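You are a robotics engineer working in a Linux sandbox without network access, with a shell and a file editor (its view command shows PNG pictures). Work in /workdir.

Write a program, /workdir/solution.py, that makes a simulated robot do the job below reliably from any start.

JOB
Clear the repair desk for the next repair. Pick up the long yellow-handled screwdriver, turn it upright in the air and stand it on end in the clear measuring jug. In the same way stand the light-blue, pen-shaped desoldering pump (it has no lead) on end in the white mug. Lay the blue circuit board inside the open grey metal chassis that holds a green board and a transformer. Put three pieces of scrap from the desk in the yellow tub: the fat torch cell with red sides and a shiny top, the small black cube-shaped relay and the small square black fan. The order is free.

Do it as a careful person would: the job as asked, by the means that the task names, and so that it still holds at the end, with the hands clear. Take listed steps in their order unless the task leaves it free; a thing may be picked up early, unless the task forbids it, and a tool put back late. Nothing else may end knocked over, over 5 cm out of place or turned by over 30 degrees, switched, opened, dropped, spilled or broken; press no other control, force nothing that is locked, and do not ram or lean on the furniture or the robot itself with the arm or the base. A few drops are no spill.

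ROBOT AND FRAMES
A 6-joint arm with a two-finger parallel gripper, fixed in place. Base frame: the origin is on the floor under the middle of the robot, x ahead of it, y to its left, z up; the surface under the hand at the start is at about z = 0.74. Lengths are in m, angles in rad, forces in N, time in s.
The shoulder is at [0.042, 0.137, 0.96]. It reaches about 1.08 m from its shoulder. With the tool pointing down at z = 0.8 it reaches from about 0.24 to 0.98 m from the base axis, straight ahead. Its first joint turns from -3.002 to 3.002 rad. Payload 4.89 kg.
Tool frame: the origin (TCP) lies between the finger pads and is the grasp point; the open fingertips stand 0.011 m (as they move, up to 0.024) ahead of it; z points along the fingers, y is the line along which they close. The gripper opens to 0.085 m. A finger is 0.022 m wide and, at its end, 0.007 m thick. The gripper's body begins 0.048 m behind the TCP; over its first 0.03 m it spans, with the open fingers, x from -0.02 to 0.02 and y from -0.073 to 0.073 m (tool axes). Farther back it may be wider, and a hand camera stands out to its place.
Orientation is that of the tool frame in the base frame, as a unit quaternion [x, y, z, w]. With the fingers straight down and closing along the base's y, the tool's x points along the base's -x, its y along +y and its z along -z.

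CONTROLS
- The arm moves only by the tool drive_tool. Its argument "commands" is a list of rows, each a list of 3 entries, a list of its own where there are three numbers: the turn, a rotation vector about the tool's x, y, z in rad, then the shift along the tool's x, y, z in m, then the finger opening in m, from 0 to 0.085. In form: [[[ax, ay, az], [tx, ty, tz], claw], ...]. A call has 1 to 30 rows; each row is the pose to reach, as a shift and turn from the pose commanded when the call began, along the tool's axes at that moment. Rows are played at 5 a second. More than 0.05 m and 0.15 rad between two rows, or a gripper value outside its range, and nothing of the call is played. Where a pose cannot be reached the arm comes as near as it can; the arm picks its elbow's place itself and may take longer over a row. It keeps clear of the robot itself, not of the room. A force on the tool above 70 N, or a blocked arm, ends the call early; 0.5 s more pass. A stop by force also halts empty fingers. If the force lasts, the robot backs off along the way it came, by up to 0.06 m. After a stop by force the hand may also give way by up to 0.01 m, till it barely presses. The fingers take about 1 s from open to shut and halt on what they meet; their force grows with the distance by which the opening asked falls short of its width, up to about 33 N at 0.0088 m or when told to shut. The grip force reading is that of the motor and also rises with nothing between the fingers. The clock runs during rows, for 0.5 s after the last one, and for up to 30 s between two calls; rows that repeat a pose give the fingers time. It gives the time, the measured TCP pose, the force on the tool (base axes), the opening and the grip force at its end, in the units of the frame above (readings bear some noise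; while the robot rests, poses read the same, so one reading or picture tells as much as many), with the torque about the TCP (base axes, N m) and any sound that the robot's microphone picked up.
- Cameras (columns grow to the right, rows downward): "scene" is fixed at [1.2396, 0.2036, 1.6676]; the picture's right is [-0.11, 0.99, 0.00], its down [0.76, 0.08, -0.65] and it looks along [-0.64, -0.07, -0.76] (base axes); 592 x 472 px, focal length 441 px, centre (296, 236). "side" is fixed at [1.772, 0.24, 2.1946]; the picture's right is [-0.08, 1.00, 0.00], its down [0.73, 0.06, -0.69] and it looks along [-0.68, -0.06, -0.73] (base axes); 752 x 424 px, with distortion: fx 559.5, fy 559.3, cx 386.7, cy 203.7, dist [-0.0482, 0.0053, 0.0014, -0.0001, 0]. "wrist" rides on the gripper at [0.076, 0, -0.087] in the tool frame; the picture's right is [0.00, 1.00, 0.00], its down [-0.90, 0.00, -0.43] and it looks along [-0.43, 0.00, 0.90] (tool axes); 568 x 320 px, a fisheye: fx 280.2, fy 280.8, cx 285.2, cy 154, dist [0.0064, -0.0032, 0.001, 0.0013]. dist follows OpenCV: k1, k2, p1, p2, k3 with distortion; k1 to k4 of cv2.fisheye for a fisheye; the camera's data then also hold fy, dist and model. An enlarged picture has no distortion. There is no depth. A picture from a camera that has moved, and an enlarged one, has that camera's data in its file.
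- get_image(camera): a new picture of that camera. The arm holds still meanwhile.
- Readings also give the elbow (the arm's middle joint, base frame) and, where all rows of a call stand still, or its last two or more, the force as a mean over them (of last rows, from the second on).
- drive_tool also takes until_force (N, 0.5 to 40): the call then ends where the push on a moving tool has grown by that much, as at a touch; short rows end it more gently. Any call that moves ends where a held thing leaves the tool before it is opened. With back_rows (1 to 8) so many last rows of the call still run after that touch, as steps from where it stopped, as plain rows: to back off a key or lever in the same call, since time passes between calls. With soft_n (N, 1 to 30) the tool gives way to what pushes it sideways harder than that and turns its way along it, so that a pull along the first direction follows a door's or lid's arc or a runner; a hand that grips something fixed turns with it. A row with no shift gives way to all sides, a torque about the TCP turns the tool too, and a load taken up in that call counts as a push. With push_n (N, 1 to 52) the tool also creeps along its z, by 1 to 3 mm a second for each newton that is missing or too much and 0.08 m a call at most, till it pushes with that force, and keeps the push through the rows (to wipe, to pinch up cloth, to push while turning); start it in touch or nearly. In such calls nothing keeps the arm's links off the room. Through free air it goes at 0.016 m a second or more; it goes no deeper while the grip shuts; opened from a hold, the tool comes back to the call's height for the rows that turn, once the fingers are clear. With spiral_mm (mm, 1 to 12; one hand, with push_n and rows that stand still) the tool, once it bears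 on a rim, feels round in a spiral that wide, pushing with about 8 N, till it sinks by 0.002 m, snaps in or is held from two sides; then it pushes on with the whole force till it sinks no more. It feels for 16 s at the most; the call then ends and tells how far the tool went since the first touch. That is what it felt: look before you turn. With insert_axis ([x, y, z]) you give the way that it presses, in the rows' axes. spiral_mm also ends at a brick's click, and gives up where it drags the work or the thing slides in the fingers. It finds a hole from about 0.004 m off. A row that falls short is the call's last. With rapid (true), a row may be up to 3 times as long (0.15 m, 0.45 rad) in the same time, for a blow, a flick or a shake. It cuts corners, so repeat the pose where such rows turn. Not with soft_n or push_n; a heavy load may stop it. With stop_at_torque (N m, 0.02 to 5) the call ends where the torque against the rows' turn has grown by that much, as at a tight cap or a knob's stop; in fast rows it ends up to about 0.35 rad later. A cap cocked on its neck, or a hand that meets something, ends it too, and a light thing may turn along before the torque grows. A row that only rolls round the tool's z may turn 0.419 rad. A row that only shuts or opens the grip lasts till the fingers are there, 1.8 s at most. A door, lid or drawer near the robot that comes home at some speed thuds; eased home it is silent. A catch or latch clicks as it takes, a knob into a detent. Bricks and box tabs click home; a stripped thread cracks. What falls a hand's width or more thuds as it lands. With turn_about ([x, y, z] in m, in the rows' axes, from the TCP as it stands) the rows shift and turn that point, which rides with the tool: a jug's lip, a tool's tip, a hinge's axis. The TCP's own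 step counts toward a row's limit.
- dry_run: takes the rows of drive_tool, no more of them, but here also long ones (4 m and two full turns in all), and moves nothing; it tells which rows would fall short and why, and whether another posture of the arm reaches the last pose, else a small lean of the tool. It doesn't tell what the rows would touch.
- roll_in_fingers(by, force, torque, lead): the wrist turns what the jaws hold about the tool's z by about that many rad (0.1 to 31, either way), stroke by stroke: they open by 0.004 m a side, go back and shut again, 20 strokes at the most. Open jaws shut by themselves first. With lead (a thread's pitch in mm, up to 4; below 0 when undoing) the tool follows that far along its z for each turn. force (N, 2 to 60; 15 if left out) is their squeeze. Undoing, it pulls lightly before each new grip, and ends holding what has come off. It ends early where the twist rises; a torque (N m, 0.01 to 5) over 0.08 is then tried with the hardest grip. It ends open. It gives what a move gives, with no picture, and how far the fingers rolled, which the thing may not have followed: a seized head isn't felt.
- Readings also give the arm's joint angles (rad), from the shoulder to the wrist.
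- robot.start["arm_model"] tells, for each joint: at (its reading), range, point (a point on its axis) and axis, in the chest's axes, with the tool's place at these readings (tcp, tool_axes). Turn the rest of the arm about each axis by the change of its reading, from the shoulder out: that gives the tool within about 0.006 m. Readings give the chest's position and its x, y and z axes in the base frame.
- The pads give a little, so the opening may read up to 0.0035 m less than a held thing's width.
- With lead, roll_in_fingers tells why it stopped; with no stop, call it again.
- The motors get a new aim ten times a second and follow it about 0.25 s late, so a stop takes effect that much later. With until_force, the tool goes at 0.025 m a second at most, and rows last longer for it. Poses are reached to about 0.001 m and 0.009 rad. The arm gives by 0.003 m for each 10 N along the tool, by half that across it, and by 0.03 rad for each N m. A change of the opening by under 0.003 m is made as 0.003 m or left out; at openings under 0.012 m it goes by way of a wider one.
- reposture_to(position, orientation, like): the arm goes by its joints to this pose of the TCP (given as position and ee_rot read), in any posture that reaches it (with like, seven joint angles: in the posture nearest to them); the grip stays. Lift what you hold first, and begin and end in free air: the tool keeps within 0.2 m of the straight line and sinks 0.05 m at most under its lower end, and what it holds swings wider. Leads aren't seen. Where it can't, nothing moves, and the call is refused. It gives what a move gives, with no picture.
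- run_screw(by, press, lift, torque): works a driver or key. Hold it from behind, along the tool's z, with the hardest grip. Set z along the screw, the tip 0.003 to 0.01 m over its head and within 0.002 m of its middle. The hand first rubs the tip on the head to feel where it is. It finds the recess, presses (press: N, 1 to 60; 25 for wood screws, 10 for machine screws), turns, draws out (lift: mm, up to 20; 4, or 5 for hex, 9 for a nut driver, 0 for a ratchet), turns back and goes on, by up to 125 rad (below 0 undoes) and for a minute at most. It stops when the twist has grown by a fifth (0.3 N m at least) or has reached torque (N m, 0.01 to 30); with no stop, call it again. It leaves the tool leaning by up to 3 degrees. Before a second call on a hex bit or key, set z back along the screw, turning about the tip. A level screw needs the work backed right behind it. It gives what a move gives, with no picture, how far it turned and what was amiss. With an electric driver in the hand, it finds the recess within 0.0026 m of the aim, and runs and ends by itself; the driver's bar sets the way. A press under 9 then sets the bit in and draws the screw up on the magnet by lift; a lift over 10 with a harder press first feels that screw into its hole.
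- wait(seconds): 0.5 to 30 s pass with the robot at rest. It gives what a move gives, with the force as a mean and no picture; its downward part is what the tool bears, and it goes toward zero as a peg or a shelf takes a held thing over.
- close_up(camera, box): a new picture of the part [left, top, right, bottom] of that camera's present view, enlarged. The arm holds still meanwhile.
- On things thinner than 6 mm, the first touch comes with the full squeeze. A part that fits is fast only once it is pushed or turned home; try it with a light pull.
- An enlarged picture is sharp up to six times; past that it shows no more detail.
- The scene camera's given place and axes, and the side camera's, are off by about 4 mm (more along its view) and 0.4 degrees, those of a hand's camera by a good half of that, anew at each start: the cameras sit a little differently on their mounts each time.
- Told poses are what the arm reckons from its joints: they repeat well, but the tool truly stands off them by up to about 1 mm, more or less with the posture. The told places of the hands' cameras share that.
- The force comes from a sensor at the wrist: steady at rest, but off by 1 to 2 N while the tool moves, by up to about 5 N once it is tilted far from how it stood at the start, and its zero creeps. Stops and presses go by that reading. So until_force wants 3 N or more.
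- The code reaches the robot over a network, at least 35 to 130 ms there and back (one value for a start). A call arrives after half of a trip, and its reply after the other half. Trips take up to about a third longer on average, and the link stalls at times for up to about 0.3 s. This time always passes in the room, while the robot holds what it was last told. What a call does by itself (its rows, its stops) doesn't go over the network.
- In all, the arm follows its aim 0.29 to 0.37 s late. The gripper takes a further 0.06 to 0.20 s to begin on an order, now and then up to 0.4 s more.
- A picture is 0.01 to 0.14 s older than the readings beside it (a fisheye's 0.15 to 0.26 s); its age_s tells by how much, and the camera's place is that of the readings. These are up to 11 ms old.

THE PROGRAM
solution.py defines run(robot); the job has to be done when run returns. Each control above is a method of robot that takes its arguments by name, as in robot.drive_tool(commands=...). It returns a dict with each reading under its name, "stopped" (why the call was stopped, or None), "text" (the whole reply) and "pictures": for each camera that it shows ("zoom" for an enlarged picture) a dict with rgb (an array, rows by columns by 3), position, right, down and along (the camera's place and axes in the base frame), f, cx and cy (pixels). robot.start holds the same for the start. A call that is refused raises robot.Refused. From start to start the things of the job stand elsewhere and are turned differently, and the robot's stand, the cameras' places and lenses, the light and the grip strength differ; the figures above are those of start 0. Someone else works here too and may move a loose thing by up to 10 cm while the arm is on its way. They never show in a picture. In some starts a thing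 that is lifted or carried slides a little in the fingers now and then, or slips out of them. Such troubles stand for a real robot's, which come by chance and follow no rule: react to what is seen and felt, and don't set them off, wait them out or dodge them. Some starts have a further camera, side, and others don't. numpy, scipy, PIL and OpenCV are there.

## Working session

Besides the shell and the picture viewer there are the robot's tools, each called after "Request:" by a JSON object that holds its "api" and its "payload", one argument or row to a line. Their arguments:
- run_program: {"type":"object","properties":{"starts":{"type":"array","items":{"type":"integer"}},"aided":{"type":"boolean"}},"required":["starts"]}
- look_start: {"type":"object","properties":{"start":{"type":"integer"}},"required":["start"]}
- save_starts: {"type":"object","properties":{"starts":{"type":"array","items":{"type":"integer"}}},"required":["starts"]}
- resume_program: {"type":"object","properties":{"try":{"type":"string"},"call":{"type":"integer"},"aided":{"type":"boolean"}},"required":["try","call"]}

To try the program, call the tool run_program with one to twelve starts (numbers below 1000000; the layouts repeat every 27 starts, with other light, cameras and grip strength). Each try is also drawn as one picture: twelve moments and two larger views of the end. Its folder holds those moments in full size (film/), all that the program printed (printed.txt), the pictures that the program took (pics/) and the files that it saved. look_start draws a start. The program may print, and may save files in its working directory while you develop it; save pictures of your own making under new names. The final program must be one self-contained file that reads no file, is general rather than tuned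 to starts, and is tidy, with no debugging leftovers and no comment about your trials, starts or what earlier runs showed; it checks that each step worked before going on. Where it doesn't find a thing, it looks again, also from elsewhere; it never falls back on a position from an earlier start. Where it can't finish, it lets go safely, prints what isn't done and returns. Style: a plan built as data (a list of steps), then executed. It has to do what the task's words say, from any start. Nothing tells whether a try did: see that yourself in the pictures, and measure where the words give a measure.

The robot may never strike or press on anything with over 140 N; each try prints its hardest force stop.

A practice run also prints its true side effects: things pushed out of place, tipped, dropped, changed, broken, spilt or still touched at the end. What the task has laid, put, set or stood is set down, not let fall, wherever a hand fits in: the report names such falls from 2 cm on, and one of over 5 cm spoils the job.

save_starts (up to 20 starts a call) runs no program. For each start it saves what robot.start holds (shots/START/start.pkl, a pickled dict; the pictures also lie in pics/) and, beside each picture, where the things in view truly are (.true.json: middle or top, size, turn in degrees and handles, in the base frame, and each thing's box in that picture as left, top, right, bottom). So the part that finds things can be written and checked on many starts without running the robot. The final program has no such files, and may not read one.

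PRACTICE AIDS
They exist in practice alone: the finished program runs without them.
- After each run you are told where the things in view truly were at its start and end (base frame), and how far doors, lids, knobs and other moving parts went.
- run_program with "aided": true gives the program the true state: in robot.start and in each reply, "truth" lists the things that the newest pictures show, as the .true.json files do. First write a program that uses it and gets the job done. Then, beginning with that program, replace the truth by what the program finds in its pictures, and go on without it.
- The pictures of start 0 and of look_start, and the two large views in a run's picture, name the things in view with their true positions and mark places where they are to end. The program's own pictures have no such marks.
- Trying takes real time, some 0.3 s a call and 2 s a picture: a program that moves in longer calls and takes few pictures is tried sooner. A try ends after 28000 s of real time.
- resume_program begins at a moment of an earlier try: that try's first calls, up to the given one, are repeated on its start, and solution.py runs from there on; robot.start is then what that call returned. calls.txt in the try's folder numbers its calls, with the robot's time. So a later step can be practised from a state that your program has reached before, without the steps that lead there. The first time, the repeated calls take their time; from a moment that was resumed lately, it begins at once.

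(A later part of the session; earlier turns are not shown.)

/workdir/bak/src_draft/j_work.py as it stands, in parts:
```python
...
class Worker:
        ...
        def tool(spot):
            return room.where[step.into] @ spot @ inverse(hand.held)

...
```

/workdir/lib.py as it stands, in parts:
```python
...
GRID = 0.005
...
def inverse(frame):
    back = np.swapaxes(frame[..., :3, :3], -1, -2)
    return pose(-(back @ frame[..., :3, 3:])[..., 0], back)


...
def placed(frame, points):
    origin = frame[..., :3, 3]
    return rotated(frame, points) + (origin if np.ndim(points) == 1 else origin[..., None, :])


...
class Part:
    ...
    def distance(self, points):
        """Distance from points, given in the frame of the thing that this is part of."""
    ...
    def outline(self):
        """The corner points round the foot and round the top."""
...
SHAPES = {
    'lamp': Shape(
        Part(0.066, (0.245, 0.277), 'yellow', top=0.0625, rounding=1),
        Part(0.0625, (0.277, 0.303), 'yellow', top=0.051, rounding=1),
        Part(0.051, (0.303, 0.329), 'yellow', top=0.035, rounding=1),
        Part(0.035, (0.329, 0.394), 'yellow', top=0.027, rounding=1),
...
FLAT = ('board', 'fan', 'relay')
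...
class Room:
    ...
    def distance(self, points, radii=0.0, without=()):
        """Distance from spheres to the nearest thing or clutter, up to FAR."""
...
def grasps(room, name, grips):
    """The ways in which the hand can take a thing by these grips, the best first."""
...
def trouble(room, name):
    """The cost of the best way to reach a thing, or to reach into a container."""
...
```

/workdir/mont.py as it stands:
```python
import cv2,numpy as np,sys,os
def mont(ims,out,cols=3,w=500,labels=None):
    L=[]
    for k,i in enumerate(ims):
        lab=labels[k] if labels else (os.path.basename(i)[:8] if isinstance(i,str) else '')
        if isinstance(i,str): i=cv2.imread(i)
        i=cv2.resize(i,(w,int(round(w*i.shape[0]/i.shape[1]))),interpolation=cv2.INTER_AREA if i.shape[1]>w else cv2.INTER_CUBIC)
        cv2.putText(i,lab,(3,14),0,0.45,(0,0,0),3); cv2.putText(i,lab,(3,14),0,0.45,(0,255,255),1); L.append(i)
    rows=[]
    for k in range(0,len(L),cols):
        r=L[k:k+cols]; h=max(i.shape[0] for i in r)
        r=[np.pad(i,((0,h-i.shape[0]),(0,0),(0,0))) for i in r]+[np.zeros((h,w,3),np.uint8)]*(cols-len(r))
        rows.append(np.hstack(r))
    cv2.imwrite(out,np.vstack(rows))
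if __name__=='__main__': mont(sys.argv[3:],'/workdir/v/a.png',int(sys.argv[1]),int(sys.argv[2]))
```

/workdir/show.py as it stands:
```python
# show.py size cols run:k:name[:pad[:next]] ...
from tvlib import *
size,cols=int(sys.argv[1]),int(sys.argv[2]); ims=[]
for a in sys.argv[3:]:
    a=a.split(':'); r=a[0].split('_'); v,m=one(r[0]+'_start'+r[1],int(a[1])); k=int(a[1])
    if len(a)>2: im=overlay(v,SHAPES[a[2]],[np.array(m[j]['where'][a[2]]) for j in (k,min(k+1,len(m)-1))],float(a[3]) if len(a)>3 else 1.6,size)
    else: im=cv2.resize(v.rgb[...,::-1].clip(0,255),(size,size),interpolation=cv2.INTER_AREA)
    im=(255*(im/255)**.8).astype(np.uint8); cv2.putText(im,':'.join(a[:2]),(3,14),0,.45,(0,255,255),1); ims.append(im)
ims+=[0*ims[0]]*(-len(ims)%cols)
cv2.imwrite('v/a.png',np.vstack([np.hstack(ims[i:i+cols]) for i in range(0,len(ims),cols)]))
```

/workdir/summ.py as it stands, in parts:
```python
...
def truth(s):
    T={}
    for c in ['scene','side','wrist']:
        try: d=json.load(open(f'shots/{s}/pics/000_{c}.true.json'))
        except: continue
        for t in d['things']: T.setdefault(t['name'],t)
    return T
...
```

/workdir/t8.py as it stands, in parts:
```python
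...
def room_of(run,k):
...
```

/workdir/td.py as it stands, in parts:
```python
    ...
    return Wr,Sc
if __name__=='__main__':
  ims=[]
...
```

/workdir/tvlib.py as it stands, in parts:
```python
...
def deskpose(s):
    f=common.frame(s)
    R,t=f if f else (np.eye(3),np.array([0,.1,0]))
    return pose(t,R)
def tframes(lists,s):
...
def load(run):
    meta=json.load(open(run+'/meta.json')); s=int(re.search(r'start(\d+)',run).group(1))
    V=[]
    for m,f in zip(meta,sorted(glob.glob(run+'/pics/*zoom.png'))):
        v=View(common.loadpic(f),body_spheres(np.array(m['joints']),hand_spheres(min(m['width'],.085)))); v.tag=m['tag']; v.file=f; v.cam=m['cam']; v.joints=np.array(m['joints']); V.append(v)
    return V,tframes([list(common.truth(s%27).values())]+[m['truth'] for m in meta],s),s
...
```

Request:
{"api": "run_program", "payload": {
  "starts": [1009,1010,1017,1018,1019,1020,1021,1022,1023,1024,1025],
  "aided": false
}}

```text
start 1009: the program ran to its end; ended at 374 s after 174 calls; force stops 0; side effects: none; picture: runs/028_start1009/film.png
truly, at the start (base frame, m): red torch cell middle [0.39, -0.141, 0.771], turned 77.0 degrees; flat cell tub middle [0.278, -0.739, 0.78], turned -104.0 degrees; blunt flat screwdriver middle [0.339, -0.254, 0.75], turned 135.0 degrees; jug top [0.452, -0.638, 0.744], turned -135.0 degrees; desoldering pump middle [0.51, -0.03, 0.75], turned 33.0 degrees; test mug top [0.17, -0.276, 0.747], turned 46.0 degrees; circuit board middle [0.248, -0.937, 0.747], turned 48.0 degrees; open receiver chassis middle [0.106, -0.544, 0.772], turned -46.0 degrees; relay middle [0.499, -0.925, 0.752], turned -148.0 degrees; salvaged fan middle [0.6, -0.751, 0.75], turned -137.0 degrees; ring choke middle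 [0.045, -0.693, 0.747], turned 49.0 degrees; thick copper wire spool middle [0.005, -0.806, 0.77], turned -86.0 degrees; yellow clamp lamp top switch middle [0.184, -0.869, 1.153], turned to -0.0 degrees (shut 0.0, open 44.0); speaker driver middle [0.112, -0.814, 0.757], turned -174.0 degrees; test mug middle [0.182, -0.263, 0.787], turned 46.0 degrees; circuit board middle [-0.194, -0.77, 0.747], turned -45.0 degrees
truly, at the end (base frame, m): red torch cell middle [0.281, -0.702, 0.792], turned -170.0 degrees; flat cell tub middle [0.278, -0.738, 0.78], turned -104.0 degrees; blunt flat screwdriver middle [0.443, -0.6, 0.844], turned -73.0 degrees; jug top [0.452, -0.638, 0.744], turned -135.0 degrees; desoldering pump middle [0.147, -0.263, 0.837], turned -39.0 degrees; test mug top [0.17, -0.276, 0.747], turned 46.0 degrees; circuit board middle [0.04, -0.532, 0.768], turned -77.0 degrees; open receiver chassis middle [0.106, -0.544, 0.772], turned -46.0 degrees; relay middle [0.291, -0.762, 0.776], turned -119.0 degrees; salvaged fan middle [0.277, -0.746, 0.754], turned 165.0 degrees; yellow clamp lamp top switch middle [0.184, -0.869, 1.153], turned to -0.0 degrees (shut 0.0, open 44.0)
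truly, parts that move: yellow clamp lamp top switch turns from 0 (shut) to 44 (open) degrees: -0 at the start, -0 to -0 on the way, -0 at the end; capacitor tester test button slides from 0 (shut) to 3 (open) mm: -0 at the start, -0 to -0 on the way, -0 at the end; bench power supply power switch turns from 0 (shut) to 44 (open) degrees: -0 at the start, -0 to -0 on the way, -0 at the end; remote tester power switch turns from 0 (shut) to 44 (open) degrees: -0 at the start, -0 to -0 on the way, -0 at the end; second salvaged fan rotor turns from 0 (shut) to 360 (open) degrees: -0 at the start, -0 to -0 on the way, 0 at the end; capacitor discharger discharge button slides from 0 (shut) to 3 (open) mm: -0 at the start, -0 to -0 on the way, -0 at the end; repair desk right drawer slides from 0 (shut) to 390 (open) mm: 0 at the start, 0 to 0 on the way, 0 at the end; open-backed remote power button slides from 0 (shut) to 3 (open) mm: -0 at the start, -0 to -0 on the way, -0 at the end

start 1010: the program ran to its end; ended at 494 s after 226 calls; force stops 0; side effects: none; picture: runs/028_start1010/film.png
truly, at the start (base frame, m): red torch cell middle [0.03, 0.585, 0.771], turned -166.0 degrees; flat cell tub middle [0.698, 0.31, 0.78], turned 7.0 degrees; blunt flat screwdriver middle [0.193, 0.254, 0.75], turned 120.0 degrees; jug top [0.61, 0.463, 0.744], turned 46.0 degrees; desoldering pump middle [0.009, 0.464, 0.75], turned -28.0 degrees; test mug top [0.234, 0.354, 0.747], turned 129.0 degrees; circuit board middle [0.856, 0.434, 0.747], turned -38.0 degrees; open receiver chassis middle [0.436, 0.117, 0.772], turned 133.0 degrees; relay middle [0.578, 0.644, 0.752], turned 86.0 degrees; salvaged fan middle [0.74, 0.608, 0.75], turned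 -20.0 degrees; ring choke middle [0.658, 0.08, 0.747], turned 139.0 degrees; yellow clamp lamp top switch middle [0.834, 0.219, 1.153], turned to -0.0 degrees (shut 0.0, open 44.0); thick copper wire spool middle [0.771, 0.04, 0.77], turned 4.0 degrees; speaker driver middle [0.779, 0.147, 0.757], turned -84.0 degrees; circuit board middle [0.735, -0.159, 0.747], turned 45.0 degrees; medium capacitor middle [0.85, 0.085, 0.76], turned 91.0 degrees
truly, at the end (base frame, m): red torch cell middle [0.66, 0.313, 0.775], turned -124.0 degrees; flat cell tub middle [0.698, 0.31, 0.78], turned 6.0 degrees; blunt flat screwdriver middle [0.623, 0.501, 0.844], turned -95.0 degrees; jug top [0.61, 0.463, 0.744], turned 46.0 degrees; desoldering pump middle [0.238, 0.329, 0.837], turned 95.0 degrees; test mug top [0.234, 0.354, 0.747], turned 129.0 degrees; circuit board middle [0.436, 0.099, 0.768], turned -148.0 degrees; open receiver chassis middle [0.436, 0.117, 0.772], turned 133.0 degrees; relay middle [0.71, 0.33, 0.776], turned -14.0 degrees; salvaged fan middle [0.707, 0.308, 0.754], turned 7.0 degrees; yellow clamp lamp top switch middle [0.834, 0.219, 1.153], turned to -0.0 degrees (shut 0.0, open 44.0)
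truly, parts that move: yellow clamp lamp top switch turns from 0 (shut) to 44 (open) degrees: -0 at the start, -0 to -0 on the way, -0 at the end; capacitor tester test button slides from 0 (shut) to 3 (open) mm: -0 at the start, -0 to -0 on the way, -0 at the end; second salvaged fan rotor turns from 0 (shut) to 360 (open) degrees: -0 at the start, -0 to -0 on the way, -0 at the end; remote tester power switch turns from 0 (shut) to 44 (open) degrees: -0 at the start, -0 to -0 on the way, -0 at the end; capacitor discharger discharge button slides from 0 (shut) to 3 (open) mm: -0 at the start, -0 to -0 on the way, -0 at the end; open-backed remote power button slides from 0 (shut) to 3 (open) mm: -0 at the start, -0 to -0 on the way, -0 at the end; repair desk right drawer slides from 0 (shut) to 390 (open) mm: 0 at the start, 0 to 0 on the way, 0 at the end

start 1017: the program ran to its end; ended at 437 s after 206 calls; force stops 0; side effects: none; picture: runs/028_start1017/film.png
truly, at the start (base frame, m): red torch cell middle [0.276, -0.084, 0.771], turned 98.0 degrees; flat cell tub middle [0.805, -0.348, 0.78], turned 0.0 degrees; blunt flat screwdriver middle [0.369, 0.01, 0.75], turned 180.0 degrees; jug top [0.721, -0.182, 0.744], turned -90.0 degrees; desoldering pump middle [0.317, 0.23, 0.75], turned 65.0 degrees; test mug top [0.361, -0.076, 0.747], turned 11.0 degrees; circuit board middle [1.0, -0.341, 0.747], turned 34.0 degrees; open receiver chassis middle [0.332, -0.276, 0.772], turned -2.0 degrees; relay middle [0.916, -0.244, 0.752], turned 163.0 degrees; salvaged fan middle [0.904, -0.158, 0.75], turned 96.0 degrees; yellow clamp lamp top switch middle [0.695, -0.535, 1.153], turned to -0.0 degrees (shut 0.0, open 44.0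); ring choke middle [0.472, -0.509, 0.747], turned 94.0 degrees
truly, at the end (base frame, m): red torch cell middle [0.771, -0.321, 0.778], turned -180.0 degrees; flat cell tub middle [0.804, -0.348, 0.78], turned 1.0 degrees; blunt flat screwdriver middle [0.761, -0.177, 0.844], turned -169.0 degrees; jug top [0.721, -0.182, 0.744], turned -90.0 degrees; desoldering pump middle [0.341, -0.059, 0.837], turned -34.0 degrees; circuit board middle [0.397, -0.324, 0.751], turned -5.0 degrees; open receiver chassis middle [0.332, -0.276, 0.772], turned -2.0 degrees; relay middle [0.815, -0.338, 0.776], turned 88.0 degrees; salvaged fan middle [0.826, -0.353, 0.754], turned -27.0 degrees
truly, parts that move: yellow clamp lamp top switch turns from 0 (shut) to 44 (open) degrees: -0 at the start, -0 to -0 on the way, -0 at the end; capacitor tester test button slides from 0 (shut) to 3 (open) mm: -0 at the start, -0 to -0 on the way, -0 at the end; bench power supply power switch turns from 0 (shut) to 44 (open) degrees: -0 at the start, -0 to -0 on the way, -0 at the end; bench power supply voltage knob turns from -90 (shut) to 90 (open) degrees: -90 at the start, -90 to -90 on the way, -90 at the end; second salvaged fan rotor turns from 0 (shut) to 360 (open) degrees: -0 at the start, -1 to -0 on the way, -0.8 at the end; capacitor discharger discharge button slides from 0 (shut) to 3 (open) mm: -0 at the start, -0 to -0 on the way, -0 at the end; open-backed remote power button slides from 0 (shut) to 3 (open) mm: -0 at the start, -0 to -0 on the way, -0 at the end; remote tester power switch turns from 0 (shut) to 44 (open) degrees: -0 at the start, -0 to -0 on the way, -0 at the end

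start 1018: the program ran to its end; ended at 481 s after 220 calls; force stops 0; side effects: none; picture: runs/028_start1018/film.png
truly, at the start (base frame, m): red torch cell middle [0.392, 0.058, 0.771], turned 72.0 degrees; flat cell tub middle [0.75, -0.36, 0.78], turned -90.0 degrees; blunt flat screwdriver middle [0.469, 0.01, 0.75], turned 180.0 degrees; jug top [0.858, -0.214, 0.744], turned 177.0 degrees; desoldering pump middle [0.505, 0.163, 0.75], turned 161.0 degrees; test mug top [0.507, -0.109, 0.747], turned 80.0 degrees; circuit board middle [0.869, -0.389, 0.747], turned -148.0 degrees; open receiver chassis middle [0.435, -0.324, 0.772], turned 97.0 degrees; relay middle [0.944, -0.092, 0.752], turned -9.0 degrees; salvaged fan middle [1.036, -0.327, 0.75], turned -9.0 degrees; test mug middle [0.51, -0.091, 0.787], turned 80.0 degrees; yellow clamp lamp top switch middle [0.794, -0.535, 1.153], turned to -0.0 degrees (shut 0.0, open 44.0)
truly, at the end (base frame, m): red torch cell middle [0.722, -0.343, 0.794], turned -77.0 degrees; flat cell tub middle [0.75, -0.36, 0.78], turned -90.0 degrees; blunt flat screwdriver middle [0.867, -0.254, 0.844], turned 100.0 degrees; jug top [0.858, -0.214, 0.744], turned 177.0 degrees; desoldering pump middle [0.518, -0.086, 0.837], turned -116.0 degrees; test mug top [0.507, -0.109, 0.747], turned 80.0 degrees; circuit board middle [0.47, -0.33, 0.768], turned -97.0 degrees; open receiver chassis middle [0.435, -0.324, 0.772], turned 97.0 degrees; relay middle [0.761, -0.371, 0.776], turned -3.0 degrees; salvaged fan middle [0.761, -0.368, 0.754], turned 0.0 degrees
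truly, parts that move: yellow clamp lamp top switch turns from 0 (shut) to 44 (open) degrees: -0 at the start, -0 to -0 on the way, -0 at the end; second salvaged fan rotor turns from 0 (shut) to 360 (open) degrees: -0 at the start, -1 to 0.1 on the way, -0.6 at the end; remote tester power switch turns from 0 (shut) to 44 (open) degrees: -0 at the start, -0 to -0 on the way, -0 at the end; open-backed remote power button slides from 0 (shut) to 3 (open) mm: -0 at the start, -0 to -0 on the way, -0 at the end; repair desk right drawer slides from 0 (shut) to 390 (open) mm: 0 at the start, 0 to 0 on the way, 0 at the end; capacitor discharger discharge button slides from 0 (shut) to 3 (open) mm: -0 at the start, -0 to -0 on the way, -0 at the end; capacitor tester test button slides from 0 (shut) to 3 (open) mm: -0 at the start, -0 to -0 on the way, -0 at the end

start 1019: the program ran to its end; ended at 380 s after 182 calls; force stops 0; side effects: none; picture: runs/028_start1019/film.png
truly, at the start (base frame, m): red torch cell middle [0.132, 0.655, 0.771], turned -17.0 degrees; flat cell tub middle [0.653, 0.288, 0.78], turned 41.0 degrees; blunt flat screwdriver middle [0.161, 0.487, 0.75], turned 144.0 degrees; jug top [0.603, 0.487, 0.744], turned -45.0 degrees; desoldering pump middle [0.038, 0.38, 0.75], turned 132.0 degrees; test mug top [0.248, 0.282, 0.747], turned -21.0 degrees; circuit board middle [0.824, 0.31, 0.747], turned -146.0 degrees; open receiver chassis middle [0.453, 0.124, 0.772], turned -153.0 degrees; relay middle [0.701, 0.721, 0.752], turned -83.0 degrees; salvaged fan middle [0.692, 0.6, 0.75], turned -31.0 degrees; pliers middle [0.377, 0.411, 0.748], turned -45.0 degrees; test mug middle [0.265, 0.276, 0.787], turned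 -21.0 degrees; stubby screwdriver middle [0.453, 0.453, 0.756], turned -35.0 degrees; remote tester power switch middle [0.484, 0.499, 0.771], turned to -0.0 degrees (shut 0.0, open 44.0); open-backed remote power button middle [0.371, 0.552, 0.764], slid to -0.0 (shut 0.0, open 0.003); remote tester middle [0.509, 0.544, 0.777], turned -70.0 degrees
truly, at the end (base frame, m): red torch cell middle [0.627, 0.258, 0.775], turned 158.0 degrees; flat cell tub middle [0.653, 0.288, 0.78], turned 41.0 degrees; blunt flat screwdriver middle [0.63, 0.517, 0.844], turned -132.0 degrees; desoldering pump middle [0.235, 0.293, 0.825], turned -50.0 degrees; circuit board middle [0.468, 0.113, 0.768], turned 149.0 degrees; open receiver chassis middle [0.453, 0.124, 0.772], turned -153.0 degrees; relay middle [0.648, 0.32, 0.775], turned -52.0 degrees; salvaged fan middle [0.663, 0.289, 0.754], turned 43.0 degrees
truly, parts that move: remote tester power switch turns from 0 (shut) to 44 (open) degrees: -0 at the start, -0 to -0 on the way, -0 at the end; open-backed remote power button slides from 0 (shut) to 3 (open) mm: -0 at the start, -0 to -0 on the way, -0 at the end; capacitor tester test button slides from 0 (shut) to 3 (open) mm: -0 at the start, -0 to -0 on the way, -0 at the end; yellow clamp lamp top switch turns from 0 (shut) to 44 (open) degrees: -0 at the start, -0 to -0 on the way, -0 at the end; second salvaged fan rotor turns from 0 (shut) to 360 (open) degrees: 0 at the start, 0 to 0 on the way, 0 at the end; capacitor discharger discharge button slides from 0 (shut) to 3 (open) mm: -0 at the start, -0 to -0 on the way, -0 at the end; repair desk right drawer slides from 0 (shut) to 390 (open) mm: 0 at the start, 0 to 0 on the way, 0 at the end

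start 1020: the program ran to its end; ended at 471 s after 202 calls; force stops 0; side effects: none; picture: runs/028_start1020/film.png
truly, at the start (base frame, m): red torch cell middle [0.047, 0.549, 0.771], turned 45.0 degrees; flat cell tub middle [0.554, 0.336, 0.78], turned -49.0 degrees; blunt flat screwdriver middle [0.169, 0.401, 0.75], turned -48.0 degrees; jug top [0.741, 0.443, 0.744], turned -50.0 degrees; desoldering pump middle [-0.001, 0.43, 0.75], turned -75.0 degrees; test mug top [0.262, 0.262, 0.747], turned -45.0 degrees; circuit board middle [0.864, 0.216, 0.747], turned -48.0 degrees; open receiver chassis middle [0.456, 0.124, 0.772], turned -37.0 degrees; relay middle [0.68, 0.651, 0.752], turned -49.0 degrees; salvaged fan middle [0.906, 0.497, 0.75], turned 13.0 degrees; yellow clamp lamp top switch middle [0.799, 0.183, 1.153], turned to -0.0 degrees (shut 0.0, open 44.0); test mug middle [0.274, 0.249, 0.787], turned -45.0 degrees; ring choke middle [0.622, 0.045, 0.747], turned 139.0 degrees
truly, at the end (base frame, m): red torch cell middle [0.522, 0.332, 0.794], turned 41.0 degrees; flat cell tub middle [0.554, 0.336, 0.78], turned -49.0 degrees; blunt flat screwdriver middle [0.748, 0.437, 0.83], turned 166.0 degrees; jug top [0.741, 0.443, 0.744], turned -50.0 degrees; desoldering pump middle [0.26, 0.236, 0.837], turned 92.0 degrees; test mug top [0.262, 0.262, 0.747], turned -45.0 degrees; circuit board middle [0.448, 0.071, 0.762], turned -127.0 degrees; open receiver chassis middle [0.456, 0.124, 0.772], turned -37.0 degrees; relay middle [0.562, 0.311, 0.776], turned 172.0 degrees; salvaged fan middle [0.562, 0.338, 0.754], turned -144.0 degrees; yellow clamp lamp top switch middle [0.799, 0.183, 1.153], turned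 to -0.0 degrees (shut 0.0, open 44.0)
truly, parts that move: yellow clamp lamp top switch turns from 0 (shut) to 44 (open) degrees: -0 at the start, -0 to -0 on the way, -0 at the end; capacitor tester test button slides from 0 (shut) to 3 (open) mm: -0 at the start, -0 to -0 on the way, -0 at the end; bench power supply power switch turns from 0 (shut) to 44 (open) degrees: -0 at the start, -0 to -0 on the way, -0 at the end; bench power supply voltage knob turns from -90 (shut) to 90 (open) degrees: -90 at the start, -90 to -90 on the way, -90 at the end; remote tester power switch turns from 0 (shut) to 44 (open) degrees: -0 at the start, -0 to -0 on the way, -0 at the end; second salvaged fan rotor turns from 0 (shut) to 360 (open) degrees: -0 at the start, -12.6 to -0 on the way, -12.4 at the end; capacitor discharger discharge button slides from 0 (shut) to 3 (open) mm: -0 at the start, -0 to -0 on the way, -0 at the end; open-backed remote power button slides from 0 (shut) to 3 (open) mm: -0 at the start, -0 to -0 on the way, -0 at the end

start 1021: the program ran to its end; ended at 430 s after 191 calls; force stops 0; side effects: none; picture: runs/028_start1021/film.png
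truly, at the start (base frame, m): red torch cell middle [0.049, 0.474, 0.771], turned 105.0 degrees; flat cell tub middle [0.714, 0.162, 0.78], turned 166.0 degrees; blunt flat screwdriver middle [0.254, 0.268, 0.75], turned -135.0 degrees; jug top [0.638, 0.381, 0.744], turned -45.0 degrees; desoldering pump middle [0.003, 0.377, 0.75], turned -49.0 degrees; test mug top [0.302, 0.204, 0.747], turned -47.0 degrees; circuit board middle [0.851, 0.357, 0.747], turned 180.0 degrees; open receiver chassis middle [0.518, -0.058, 0.772], turned 136.0 degrees; relay middle [0.75, 0.509, 0.752], turned 95.0 degrees; salvaged fan middle [0.971, 0.464, 0.75], turned 119.0 degrees; yellow clamp lamp top switch middle [0.869, 0.113, 1.153], turned to -0.0 degrees (shut 0.0, open 44.0); measuring jug middle [0.648, 0.371, 0.812], turned -45.0 degrees; ring choke middle [0.693, -0.026, 0.747], turned 139.0 degrees; test mug middle [0.314, 0.191, 0.787], turned -47.0 degrees; stubby screwdriver middle [0.488, 0.347, 0.756], turned -35.0 degrees; pliers middle [0.412, 0.305, 0.748], turned -45.0 degrees
truly, at the end (base frame, m): red torch cell middle [0.691, 0.159, 0.795], turned -8.0 degrees; flat cell tub middle [0.715, 0.161, 0.78], turned 166.0 degrees; blunt flat screwdriver middle [0.659, 0.417, 0.845], turned -123.0 degrees; jug top [0.638, 0.381, 0.744], turned -45.0 degrees; desoldering pump middle [0.3, 0.232, 0.836], turned -96.0 degrees; test mug top [0.299, 0.206, 0.747], turned -52.0 degrees; circuit board middle [0.508, 0.024, 0.751], turned -38.0 degrees; open receiver chassis middle [0.518, -0.058, 0.772], turned 136.0 degrees; relay middle [0.739, 0.154, 0.776], turned 21.0 degrees; salvaged fan middle [0.717, 0.157, 0.754], turned 152.0 degrees; yellow clamp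 lamp top switch middle [0.869, 0.113, 1.153], turned to -0.0 degrees (shut 0.0, open 44.0)
truly, parts that move: yellow clamp lamp top switch turns from 0 (shut) to 44 (open) degrees: -0 at the start, -0 to -0 on the way, -0 at the end; capacitor tester test button slides from 0 (shut) to 3 (open) mm: -0 at the start, -0 to -0 on the way, -0 at the end; bench power supply power switch turns from 0 (shut) to 44 (open) degrees: -0 at the start, -0 to -0 on the way, -0 at the end; bench power supply voltage knob turns from -90 (shut) to 90 (open) degrees: -90 at the start, -90 to -90 on the way, -90 at the end; second salvaged fan rotor turns from 0 (shut) to 360 (open) degrees: -0 at the start, -0 to 0.5 on the way, 0.2 at the end; remote tester power switch turns from 0 (shut) to 44 (open) degrees: -0 at the start, -0 to -0 on the way, -0 at the end; open-backed remote power button slides from 0 (shut) to 3 (open) mm: -0 at the start, -0 to -0 on the way, -0 at the end; repair desk right drawer slides from 0 (shut) to 390 (open) mm: 0 at the start, 0 to 0 on the way, 0 at the end

start 1022: the program ran to its end; ended at 412 s after 190 calls; force stops 0; side effects: none; picture: runs/028_start1022/film.png
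truly, at the start (base frame, m): red torch cell middle [0.444, -0.041, 0.771], turned -27.0 degrees; flat cell tub middle [0.627, -0.265, 0.78], turned 170.0 degrees; blunt flat screwdriver middle [0.403, 0.303, 0.75], turned 103.0 degrees; jug top [0.721, -0.082, 0.744], turned -90.0 degrees; desoldering pump middle [0.262, 0.176, 0.75], turned -99.0 degrees; test mug top [0.351, 0.012, 0.747], turned -148.0 degrees; circuit board middle [0.859, -0.239, 0.747], turned 144.0 degrees; open receiver chassis middle [0.374, -0.269, 0.772], turned 0.0 degrees; relay middle [0.869, 0.048, 0.752], turned -8.0 degrees; salvaged fan middle [0.997, -0.284, 0.75], turned -176.0 degrees; yellow clamp lamp top switch middle [0.695, -0.435, 1.153], turned to -0.0 degrees (shut 0.0, open 44.0); ring choke middle [0.472, -0.409, 0.747], turned 94.0 degrees; speaker driver middle [0.605, -0.447, 0.757], turned -129.0 degrees; measuring jug middle [0.721, -0.096, 0.812], turned -90.0 degrees; thick copper wire spool middle [0.523, -0.517, 0.77], turned -41.0 degrees; test mug middle [0.336, 0.002, 0.787], turned -148.0 degrees
truly, at the end (base frame, m): red torch cell middle [0.606, -0.253, 0.795], turned -23.0 degrees; flat cell tub middle [0.627, -0.265, 0.78], turned 170.0 degrees; blunt flat screwdriver middle [0.761, -0.086, 0.845], turned -172.0 degrees; jug top [0.721, -0.082, 0.744], turned -90.0 degrees; desoldering pump middle [0.347, 0.029, 0.825], turned -83.0 degrees; test mug top [0.351, 0.012, 0.747], turned -148.0 degrees; circuit board middle [0.436, -0.319, 0.751], turned 81.0 degrees; open receiver chassis middle [0.374, -0.269, 0.772], turned 1.0 degrees; relay middle [0.662, -0.293, 0.755], turned -106.0 degrees; salvaged fan middle [0.622, -0.274, 0.754],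 turned -19.0 degrees; yellow clamp lamp top switch middle [0.695, -0.435, 1.153], turned to -0.0 degrees (shut 0.0, open 44.0)
truly, parts that move: yellow clamp lamp top switch turns from 0 (shut) to 44 (open) degrees: -0 at the start, -0 to -0 on the way, -0 at the end; capacitor tester test button slides from 0 (shut) to 3 (open) mm: -0 at the start, -0 to -0 on the way, -0 at the end; bench power supply power switch turns from 0 (shut) to 44 (open) degrees: -0 at the start, -0 to -0 on the way, -0 at the end; bench power supply voltage knob turns from -90 (shut) to 90 (open) degrees: -90 at the start, -90 to -90 on the way, -90 at the end; second salvaged fan rotor turns from 0 (shut) to 360 (open) degrees: -0 at the start, -0.3 to -0 on the way, -0.3 at the end; remote tester power switch turns from 0 (shut) to 44 (open) degrees: -0 at the start, -0 to -0 on the way, -0 at the end; open-backed remote power button slides from 0 (shut) to 3 (open) mm: -0 at the start, -0 to -0 on the way, -0 at the end; capacitor discharger discharge button slides from 0 (shut) to 3 (open) mm: -0 at the start, -0 to -0 on the way, -0 at the end

start 1023: the program ran to its end; ended at 460 s after 221 calls; force stops 0; side effects: none; picture: runs/028_start1023/film.png
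truly, at the start (base frame, m): red torch cell middle [0.042, 0.424, 0.771], turned 50.0 degrees; flat cell tub middle [0.714, 0.205, 0.78], turned -45.0 degrees; blunt flat screwdriver middle [0.212, 0.236, 0.75], turned -145.0 degrees; jug top [0.638, 0.381, 0.744], turned -45.0 degrees; desoldering pump middle [0.17, 0.415, 0.75], turned 9.0 degrees; test mug top [0.262, 0.16, 0.747], turned -44.0 degrees; circuit board middle [0.852, 0.243, 0.747], turned -179.0 degrees; open receiver chassis middle [0.52, 0.084, 0.772], turned -130.0 degrees; relay middle [0.768, 0.482, 0.752], turned -146.0 degrees; salvaged fan middle [0.967, 0.454, 0.75], turned -61.0 degrees; stubby screwdriver middle [0.488, 0.346, 0.756], turned -35.0 degrees; remote tester power switch middle [0.52, 0.393, 0.771], turned to -0.0 degrees (shut 0.0, open 44.0); pliers middle [0.412, 0.305, 0.748], turned -45.0 degrees; measuring jug middle [0.648, 0.371, 0.812], turned -45.0 degrees; remote tester middle [0.544, 0.438, 0.777], turned -70.0 degrees; open-backed remote power button middle [0.406, 0.446, 0.764], slid to -0.0 (shut 0.0, open 0.003)
truly, at the end (base frame, m): red torch cell middle [0.738, 0.174, 0.775], turned -81.0 degrees; flat cell tub middle [0.714, 0.205, 0.78], turned -45.0 degrees; blunt flat screwdriver middle [0.673, 0.36, 0.845], turned 142.0 degrees; jug top [0.638, 0.381, 0.744], turned -45.0 degrees; desoldering pump middle [0.251, 0.184, 0.837], turned -60.0 degrees; test mug top [0.262, 0.16, 0.747], turned -43.0 degrees; circuit board middle [0.444, 0.064, 0.751], turned 47.0 degrees; open receiver chassis middle [0.52, 0.084, 0.772], turned -130.0 degrees; relay middle [0.708, 0.211, 0.776], turned -176.0 degrees; salvaged fan middle [0.718, 0.217, 0.754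], turned -56.0 degrees
truly, parts that move: remote tester power switch turns from 0 (shut) to 44 (open) degrees: -0 at the start, -0 to -0 on the way, -0 at the end; open-backed remote power button slides from 0 (shut) to 3 (open) mm: -0 at the start, -0 to -0 on the way, -0 at the end; yellow clamp lamp top switch turns from 0 (shut) to 44 (open) degrees: -0 at the start, -0 to -0 on the way, -0 at the end; capacitor tester test button slides from 0 (shut) to 3 (open) mm: -0 at the start, -0 to -0 on the way, -0 at the end; bench power supply power switch turns from 0 (shut) to 44 (open) degrees: -0 at the start, -0 to -0 on the way, -0 at the end; bench power supply voltage knob turns from -90 (shut) to 90 (open) degrees: -90 at the start, -90 to -90 on the way, -90 at the end; second salvaged fan rotor turns from 0 (shut) to 360 (open) degrees: -0 at the start, -0 to 1 on the way, 0.8 at the end; repair desk right drawer slides from 0 (shut) to 390 (open) mm: 0 at the start, 0 to 0 on the way, 0 at the end

start 1024: the program ran to its end; ended at 1986 s after 696 calls; force stops 0; side effects: none; picture: runs/028_start1024/film.png
truly, at the start (base frame, m): red torch cell middle [0.188, 0.434, 0.771], turned 115.0 degrees; flat cell tub middle [0.892, 0.25, 0.78], turned 137.0 degrees; blunt flat screwdriver middle [0.254, 0.339, 0.75], turned -135.0 degrees; jug top [0.638, 0.452, 0.744], turned -45.0 degrees; desoldering pump middle [0.053, 0.536, 0.75], turned -137.0 degrees; circuit board middle [0.706, 0.257, 0.747], turned 157.0 degrees; open receiver chassis middle [0.513, 0.089, 0.772], turned -130.0 degrees; relay middle [0.715, 0.633, 0.752], turned 136.0 degrees; salvaged fan middle [0.824, 0.387, 0.75], turned -175.0 degrees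; yellow penlight cell middle [0.291, 0.552, 0.759], turned -107.0 degrees; open-backed remote middle [0.339, 0.538, 0.751], turned -107.0 degrees; open-backed remote power button middle [0.406, 0.517, 0.764], slid to -0.0 (shut 0.0, open 0.003); pliers middle [0.412, 0.376, 0.748], turned -45.0 degrees; test mug middle [0.389, 0.247, 0.787], turned -31.0 degrees; stubby screwdriver middle [0.488, 0.417, 0.756], turned -35.0 degrees; relay middle [0.283, 0.665, 0.752], turned -25.0 degrees
truly, at the end (base frame, m): red torch cell middle [0.951, 0.17, 0.775], turned -157.0 degrees; flat cell tub middle [0.929, 0.186, 0.78], turned 138.0 degrees; blunt flat screwdriver middle [0.634, 0.468, 0.829], turned -37.0 degrees; jug top [0.639, 0.451, 0.744], turned -48.0 degrees; desoldering pump middle [0.373, 0.239, 0.825], turned 87.0 degrees; circuit board middle [0.437, 0.072, 0.752], turned 142.0 degrees; open receiver chassis middle [0.513, 0.089, 0.772], turned -130.0 degrees; relay middle [0.632, 0.638, 0.752], turned 136.0 degrees; salvaged fan middle [0.671, 0.588, 0.75], turned 148.0 degrees
truly, parts that move: open-backed remote power button slides from 0 (shut) to 3 (open) mm: -0 at the start, -0 to -0 on the way, -0 at the end; capacitor tester test button slides from 0 (shut) to 3 (open) mm: -0 at the start, -0 to -0 on the way, -0 at the end; yellow clamp lamp top switch turns from 0 (shut) to 44 (open) degrees: -0 at the start, -0 to -0 on the way, -0 at the end; second salvaged fan rotor turns from 0 (shut) to 360 (open) degrees: -0 at the start, -0 to 113.3 on the way, 77.7 at the end; remote tester power switch turns from 0 (shut) to 44 (open) degrees: -0 at the start, -0 to -0 on the way, -0 at the end; capacitor discharger discharge button slides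 from 0 (shut) to 3 (open) mm: -0 at the start, -0 to -0 on the way, -0 at the end; bench power supply power switch turns from 0 (shut) to 44 (open) degrees: -0 at the start, -0 to -0 on the way, -0 at the end
Not done: put the fan in the tub (the fan is not to be found).
Not done: put the relay in the tub (the hand has no room to take the relay).
Not done: push the tub back to its place (the tub does not slide back).

start 1025: the program ran to its end; ended at 463 s after 214 calls; force stops 0; side effects: none; picture: runs/028_start1025/film.png
truly, at the start (base frame, m): red torch cell middle [0.275, 0.664, 0.771], turned 129.0 degrees; flat cell tub middle [0.749, 0.311, 0.78], turned -45.0 degrees; blunt flat screwdriver middle [0.258, 0.424, 0.75], turned 144.0 degrees; jug top [0.673, 0.487, 0.744], turned -45.0 degrees; desoldering pump middle [0.243, 0.278, 0.75], turned 148.0 degrees; test mug top [0.368, 0.297, 0.747], turned -45.0 degrees; circuit board middle [0.928, 0.251, 0.747], turned 31.0 degrees; open receiver chassis middle [0.535, 0.164, 0.772], turned 34.0 degrees; relay middle [0.919, 0.395, 0.752], turned 108.0 degrees; salvaged fan middle [0.76, 0.644, 0.75], turned 88.0 degrees; ring choke middle [0.728, 0.08, 0.747], turned 139.0 degrees; yellow clamp lamp top switch middle [0.905, 0.219, 1.153], turned to -0.0 degrees (shut 0.0, open 44.0); test mug middle [0.38, 0.284, 0.787], turned -45.0 degrees; thick copper wire spool middle [0.842, 0.04, 0.77], turned 4.0 degrees; speaker driver middle [0.85, 0.147, 0.757], turned -84.0 degrees
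truly, at the end (base frame, m): red torch cell middle [0.781, 0.285, 0.775], turned 70.0 degrees; flat cell tub middle [0.749, 0.311, 0.78], turned -45.0 degrees; blunt flat screwdriver middle [0.702, 0.512, 0.843], turned -141.0 degrees; jug top [0.673, 0.487, 0.744], turned -45.0 degrees; desoldering pump middle [0.374, 0.272, 0.837], turned 99.0 degrees; circuit board middle [0.617, 0.161, 0.751], turned 35.0 degrees; open receiver chassis middle [0.535, 0.164, 0.772], turned 34.0 degrees; relay middle [0.765, 0.34, 0.771], turned 135.0 degrees; salvaged fan middle [0.738, 0.311, 0.754], turned 45.0 degrees; yellow clamp lamp top switch middle [0.905, 0.219, 1.153], turned to -0.0 degrees (shut 0.0, open 44.0)
truly, parts that move: yellow clamp lamp top switch turns from 0 (shut) to 44 (open) degrees: -0 at the start, -0 to -0 on the way, -0 at the end; remote tester power switch turns from 0 (shut) to 44 (open) degrees: -0 at the start, -0 to -0 on the way, -0 at the end; second salvaged fan rotor turns from 0 (shut) to 360 (open) degrees: -0 at the start, -0 to -0 on the way, 0 at the end; capacitor tester test button slides from 0 (shut) to 3 (open) mm: -0 at the start, -0 to -0 on the way, -0 at the end; capacitor discharger discharge button slides from 0 (shut) to 3 (open) mm: -0 at the start, -0 to -0 on the way, -0 at the end; open-backed remote power button slides from 0 (shut) to 3 (open) mm: -0 at the start, -0 to -0 on the way, -0 at the end; repair desk right drawer slides from 0 (shut) to 390 (open) mm: 0 at the start, 0 to 0 on the way, 0 at the end
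```

```bash
cd /workdir; python3 lg.py 028_1024 -v | cut -c1-140 | grep -E 'SLIDE|slid |SETBACK|DONE|near tub 1|stop' | awk '{k=$2 $3 $5 $6 $7; if ($2=="near") {k=substr($5,1,6)}; if (k!=last[$2]) print; last[$2]=k}' | head -70
```

```text
#22 stop 110.8 row 23: force [-.800 .000 .700] [.436 .070 .770] .054
#24 DONE board 115.1
#26 SLIDE tub 3.4 .613 [-.038 .047]
#27 SETBACK 152.7 the tub has been moved
#34 SETBACK 195.7 the hand cannot bring the fan into the tub
#36 SLIDE fan 7.7 .050 [-.023 .039]
#39 slid [-.700 -.600 -.100]
#41 SLIDE fan inf .013 [-.008 .044]
#44 slid [-1.100 -.100 .000]
#46 SETBACK 321.6 the hand has no room to take the fan
#49 SLIDE fan inf .000 [-.002 .045]
#52 slid [-.400 -.700 -.100]
#54 SLIDE fan inf .000 [-.015 .042]
#56 stop 422.4 row 8: forcee [-1.100 -.500 .600] [.788 .493 .783] .024
#57 slid [-.400 -.500 1.700]
#63 SETBACK 462.8 the hand cannot bring the fan into the tub
#72 DONE cell 558.0
#74 SLIDE relay inf .013 [-.045 .004]
#77 slid [-1.300 -.400 .100]
#79 SLIDE relay inf .000 [-.016 -.042]
#82 slid [-.600 .000 .600]
#84 SETBACK 672.5 the hand has no room to take the relay
#86 SLIDE relay inf .000 [.045 -.003]
#89 slid [-.900 -.700 .200]
#91 SLIDE relay inf .000 [-.022 .039]
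#94 slid [-.200 -.100 .200]
#96 SETBACK 786.7 the hand has no room to take the relay
#98 SLIDE relay inf .000 [.025 -.038]
#101 slid [-.900 -.600 -.200]
#103 SLIDE relay inf .000 [-.026 .037]
#106 slid [-.300 .100 .900]
#108 SETBACK 906.7 the hand has no room to take the relay
#110 SLIDE relay inf .000 [-.034 -.029]
#113 slid [-.500 .100 .200]
#115 SLIDE relay inf .000 [.045 .004]
#118 slid [-.700 .400 .300]
#120 SETBACK 1031.5 the hand has no room to take the relay
#121 SETBACK 1043.2 the tub does not slide back
#122 SETBACK 1045.8 the tub does not slide back
#123 SETBACK 1049.4 the tub does not slide back
#124 SETBACK 1053.3 the tub does not slide back
#135 stop 1100.3 row 18: force [-2.500 -.200 -.100] [.624 .454 .936] .024
#138 DONE screwdriver 1117.0
#149 stop 1160.8 row 28: force [.100 .100 .200] [.372 .270 .896] .020
#151 DONE pump 1167.5
#153 SLIDE fan inf .000 [-.016 .042]
#156 slid [-.900 -.600 -.100]
#158 SLIDE fan inf .000 [.017 -.042]
#160 stop 1266.6 row 8: forcee [-.300 -.500 1.100] [.752 .562 .783] .024
#161 slid [-.900 1.400 3.6]
#163 SETBACK 1278.6 the hand has no room to take the fan
#165 SLIDE fan inf .000 [.028 -.035]
#168 slid [-1.200 -.200 .500]
#170 SLIDE fan inf .000 [-.018 .041]
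#173 slid [-.700 .200 .200]
#175 SETBACK 1375.8 the hand has no room to take the fan
#177 SLIDE relay inf .000 [-.024 .038]
#180 slid [-.500 .000 .200]
#182 SLIDE relay inf .000 [-.018 -.041]
#185 slid [-.900 .200 .500]
#187 SETBACK 1481.0 the hand has no room to take the relay
#189 SLIDE relay inf .000 [.042 .017]
#192 slid [-.900 .700 .200]
#194 SLIDE relay inf .000 [-.040 -.020]
#197 slid [-.200 .400 .700]
#199 SETBACK 1597.3 the hand has no room to take the relay
#200 SETBACK 1611.7 the tub does not slide back
#201 SETBACK 1615.6 the tub does not slide back
#203 SLIDE fan inf .000 [-.034 .030]
#206 slid [.400 -.200 -.200]
```

```bash
cd /workdir && python3 lg.py 028_1024 -v | grep -E '^#(2[6-9]|3[0-5]) ' | cut -c1-130 | head -24; cat > t16.py <<'E'
from t8 import *
room,m=room_of('028_start1024',30); D=inverse(deskpose(25))
print({n:(D@f)[:2,3].round(3).tolist() for n,f in room.where.items() if n in ('tub','lamp','steam cleaner','fan','jug','chassis')},np.degrees(np.arctan2(*(D@room.where['tub'])[1::-1,0])))
print(trouble(room,'tub'),trouble(room,'fan'))
G=grasps(room,'tub',SHAPES['tub'].slides); print(len(G),[(round(g.cost,1),g.tool[:3,3].round(2),g.tool[:3,2].round(2)) for g in G[:4]])
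sk=placed(room.where['tub'],SHAPES['tub'].skin)
print(room.distance(sk,without=('tub','clutter')+FLAT).min(),room.distance(sk,without=tuple(room.where)).min())
E
python3 t16.py; python3 show.py 400 3 028_1024:26:tub:2.5 028_1024:28:tub:2.5 028_1024:121:tub:2.5
```

```text
#26 grasp [-.366 -.000 -.931] .083 .280 None
#26 grasp [.366 .000 -.931] .083 .298 None
#26 grasp [-.124 .070 -.990] .083 .871 None
#26 grasp [.124 -.070 -.990] .083 .896 None
#26 grasp [-.579 .140 -.803] .071 4.2 5.9
#26 grasp [.579 -.140 -.803] .071 4.3 None
#26 SLIDE tub 3.4 .613 [-.038 .047]
#27 track tub [1] [-1.469 -25.2] .442
#27 SETBACK 152.7 the tub has been moved
#30 grasp [.366 .000 -.931] .083 .173 None
#30 grasp [-.366 -.000 -.931] .083 .228 None
#30 grasp [.124 -.070 -.990] .083 .718 None
#30 grasp [-.124 .070 -.990] .083 .768 7.1
#30 grasp [.579 -.140 -.803] .071 4.1 6.1
#30 grasp [-.579 .140 -.803] .071 4.2 None
#33 shut fan .060 [-.400 -.100 -.100]
#34 load fan [-.768 -.310 1.269] [-.001 .000 -.001] .562 .556 .060
#34 SETBACK 195.7 the hand cannot bring the fan into the tub
{'tub': [0.688, -0.324], 'chassis': [0.324, -0.097], 'lamp': [0.65, -0.283], 'steam cleaner': [0.859, -0.307], 'jug': [0.669, 0.071], 'fan': [0.755, -0.109]} 93.3658939507639
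4.41 0.1379331165559561
117 [(np.float64(0.3), array([-0.06,  0.01,  0.09]), array([-0.  , -0.59, -0.81])), (np.float64(0.4), array([-0.06,  0.01,  0.09]), array([-0.  , -0.68, -0.73])), (np.float64(0.5), array([-0.06,  0.01,  0.09]), array([-0.  , -0.59, -0.81])), (np.float64(0.6), array([-0.06,  0.01,  0.09]), array([-0.  , -0.59, -0.81]))]
0.049649709257234 0.0
```

View /workdir/v/a.png

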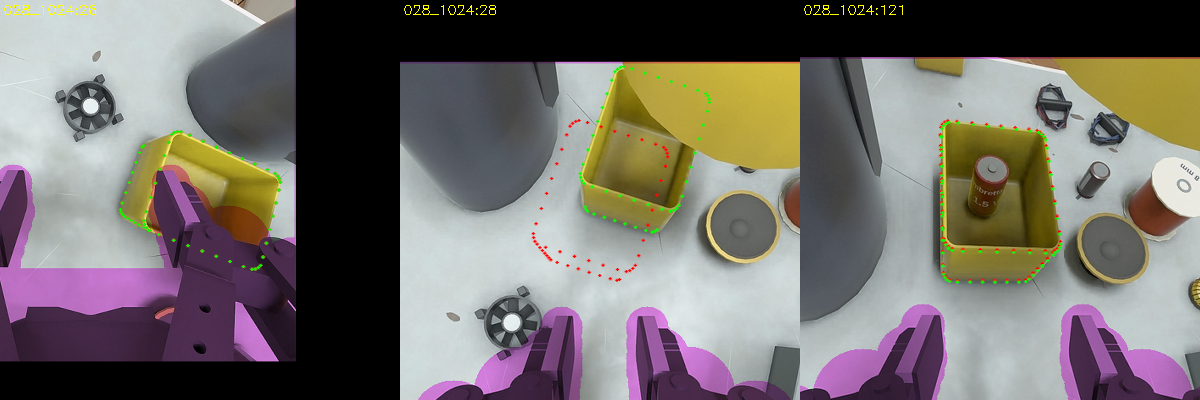

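```bash
cd /workdir && cat > tc.py <<'E'
from tvlib import *
def img(h,origin,s):
    x,y=np.meshgrid(np.arange(.15,1.05,.003),np.arange(-.6,.5,.003),indexing='ij'); P=placed(deskpose(s%27),np.stack([x,y,0*x],-1).reshape(-1,3))
    H=ndimage.map_coordinates(h,((P-origin)/GRID).T[:2],order=0).reshape(x.shape)
    im=cv2.applyColorMap((H*12).astype(np.uint8),cv2.COLORMAP_JET); im[H==0]=255
    for n,f in tframes([list(common.truth(k).values()) for k in range(s%27,40,27)],s%27).items():
        p=placed(inverse(deskpose(s%27))@f,SHAPES[n].parts[0].outline()[0]); cv2.polylines(im,[((p[:,1::-1]-(-.6,.15))/.003).astype(np.int32)],True,(0,0,0))
    cv2.putText(im,str(s),(5,15),0,.5,(0,0,0)); return im
if __name__=='__main__':
    ims=[]
    for r in sys.argv[1:]:
        Z=np.load('runs/%s/clutter.npz'%r.replace('_','_start')); ims.append(img(Z['h'],Z['origin'],int(r.split('_')[1])))
    cv2.imwrite('v/a.png',np.vstack([np.hstack(ims[:3]),np.hstack(ims[3:6])]))
E
python3 tc.py 028_1024 025_133 028_1022 028_1009 026_1002 028_1020
```

```text
(no output)
```

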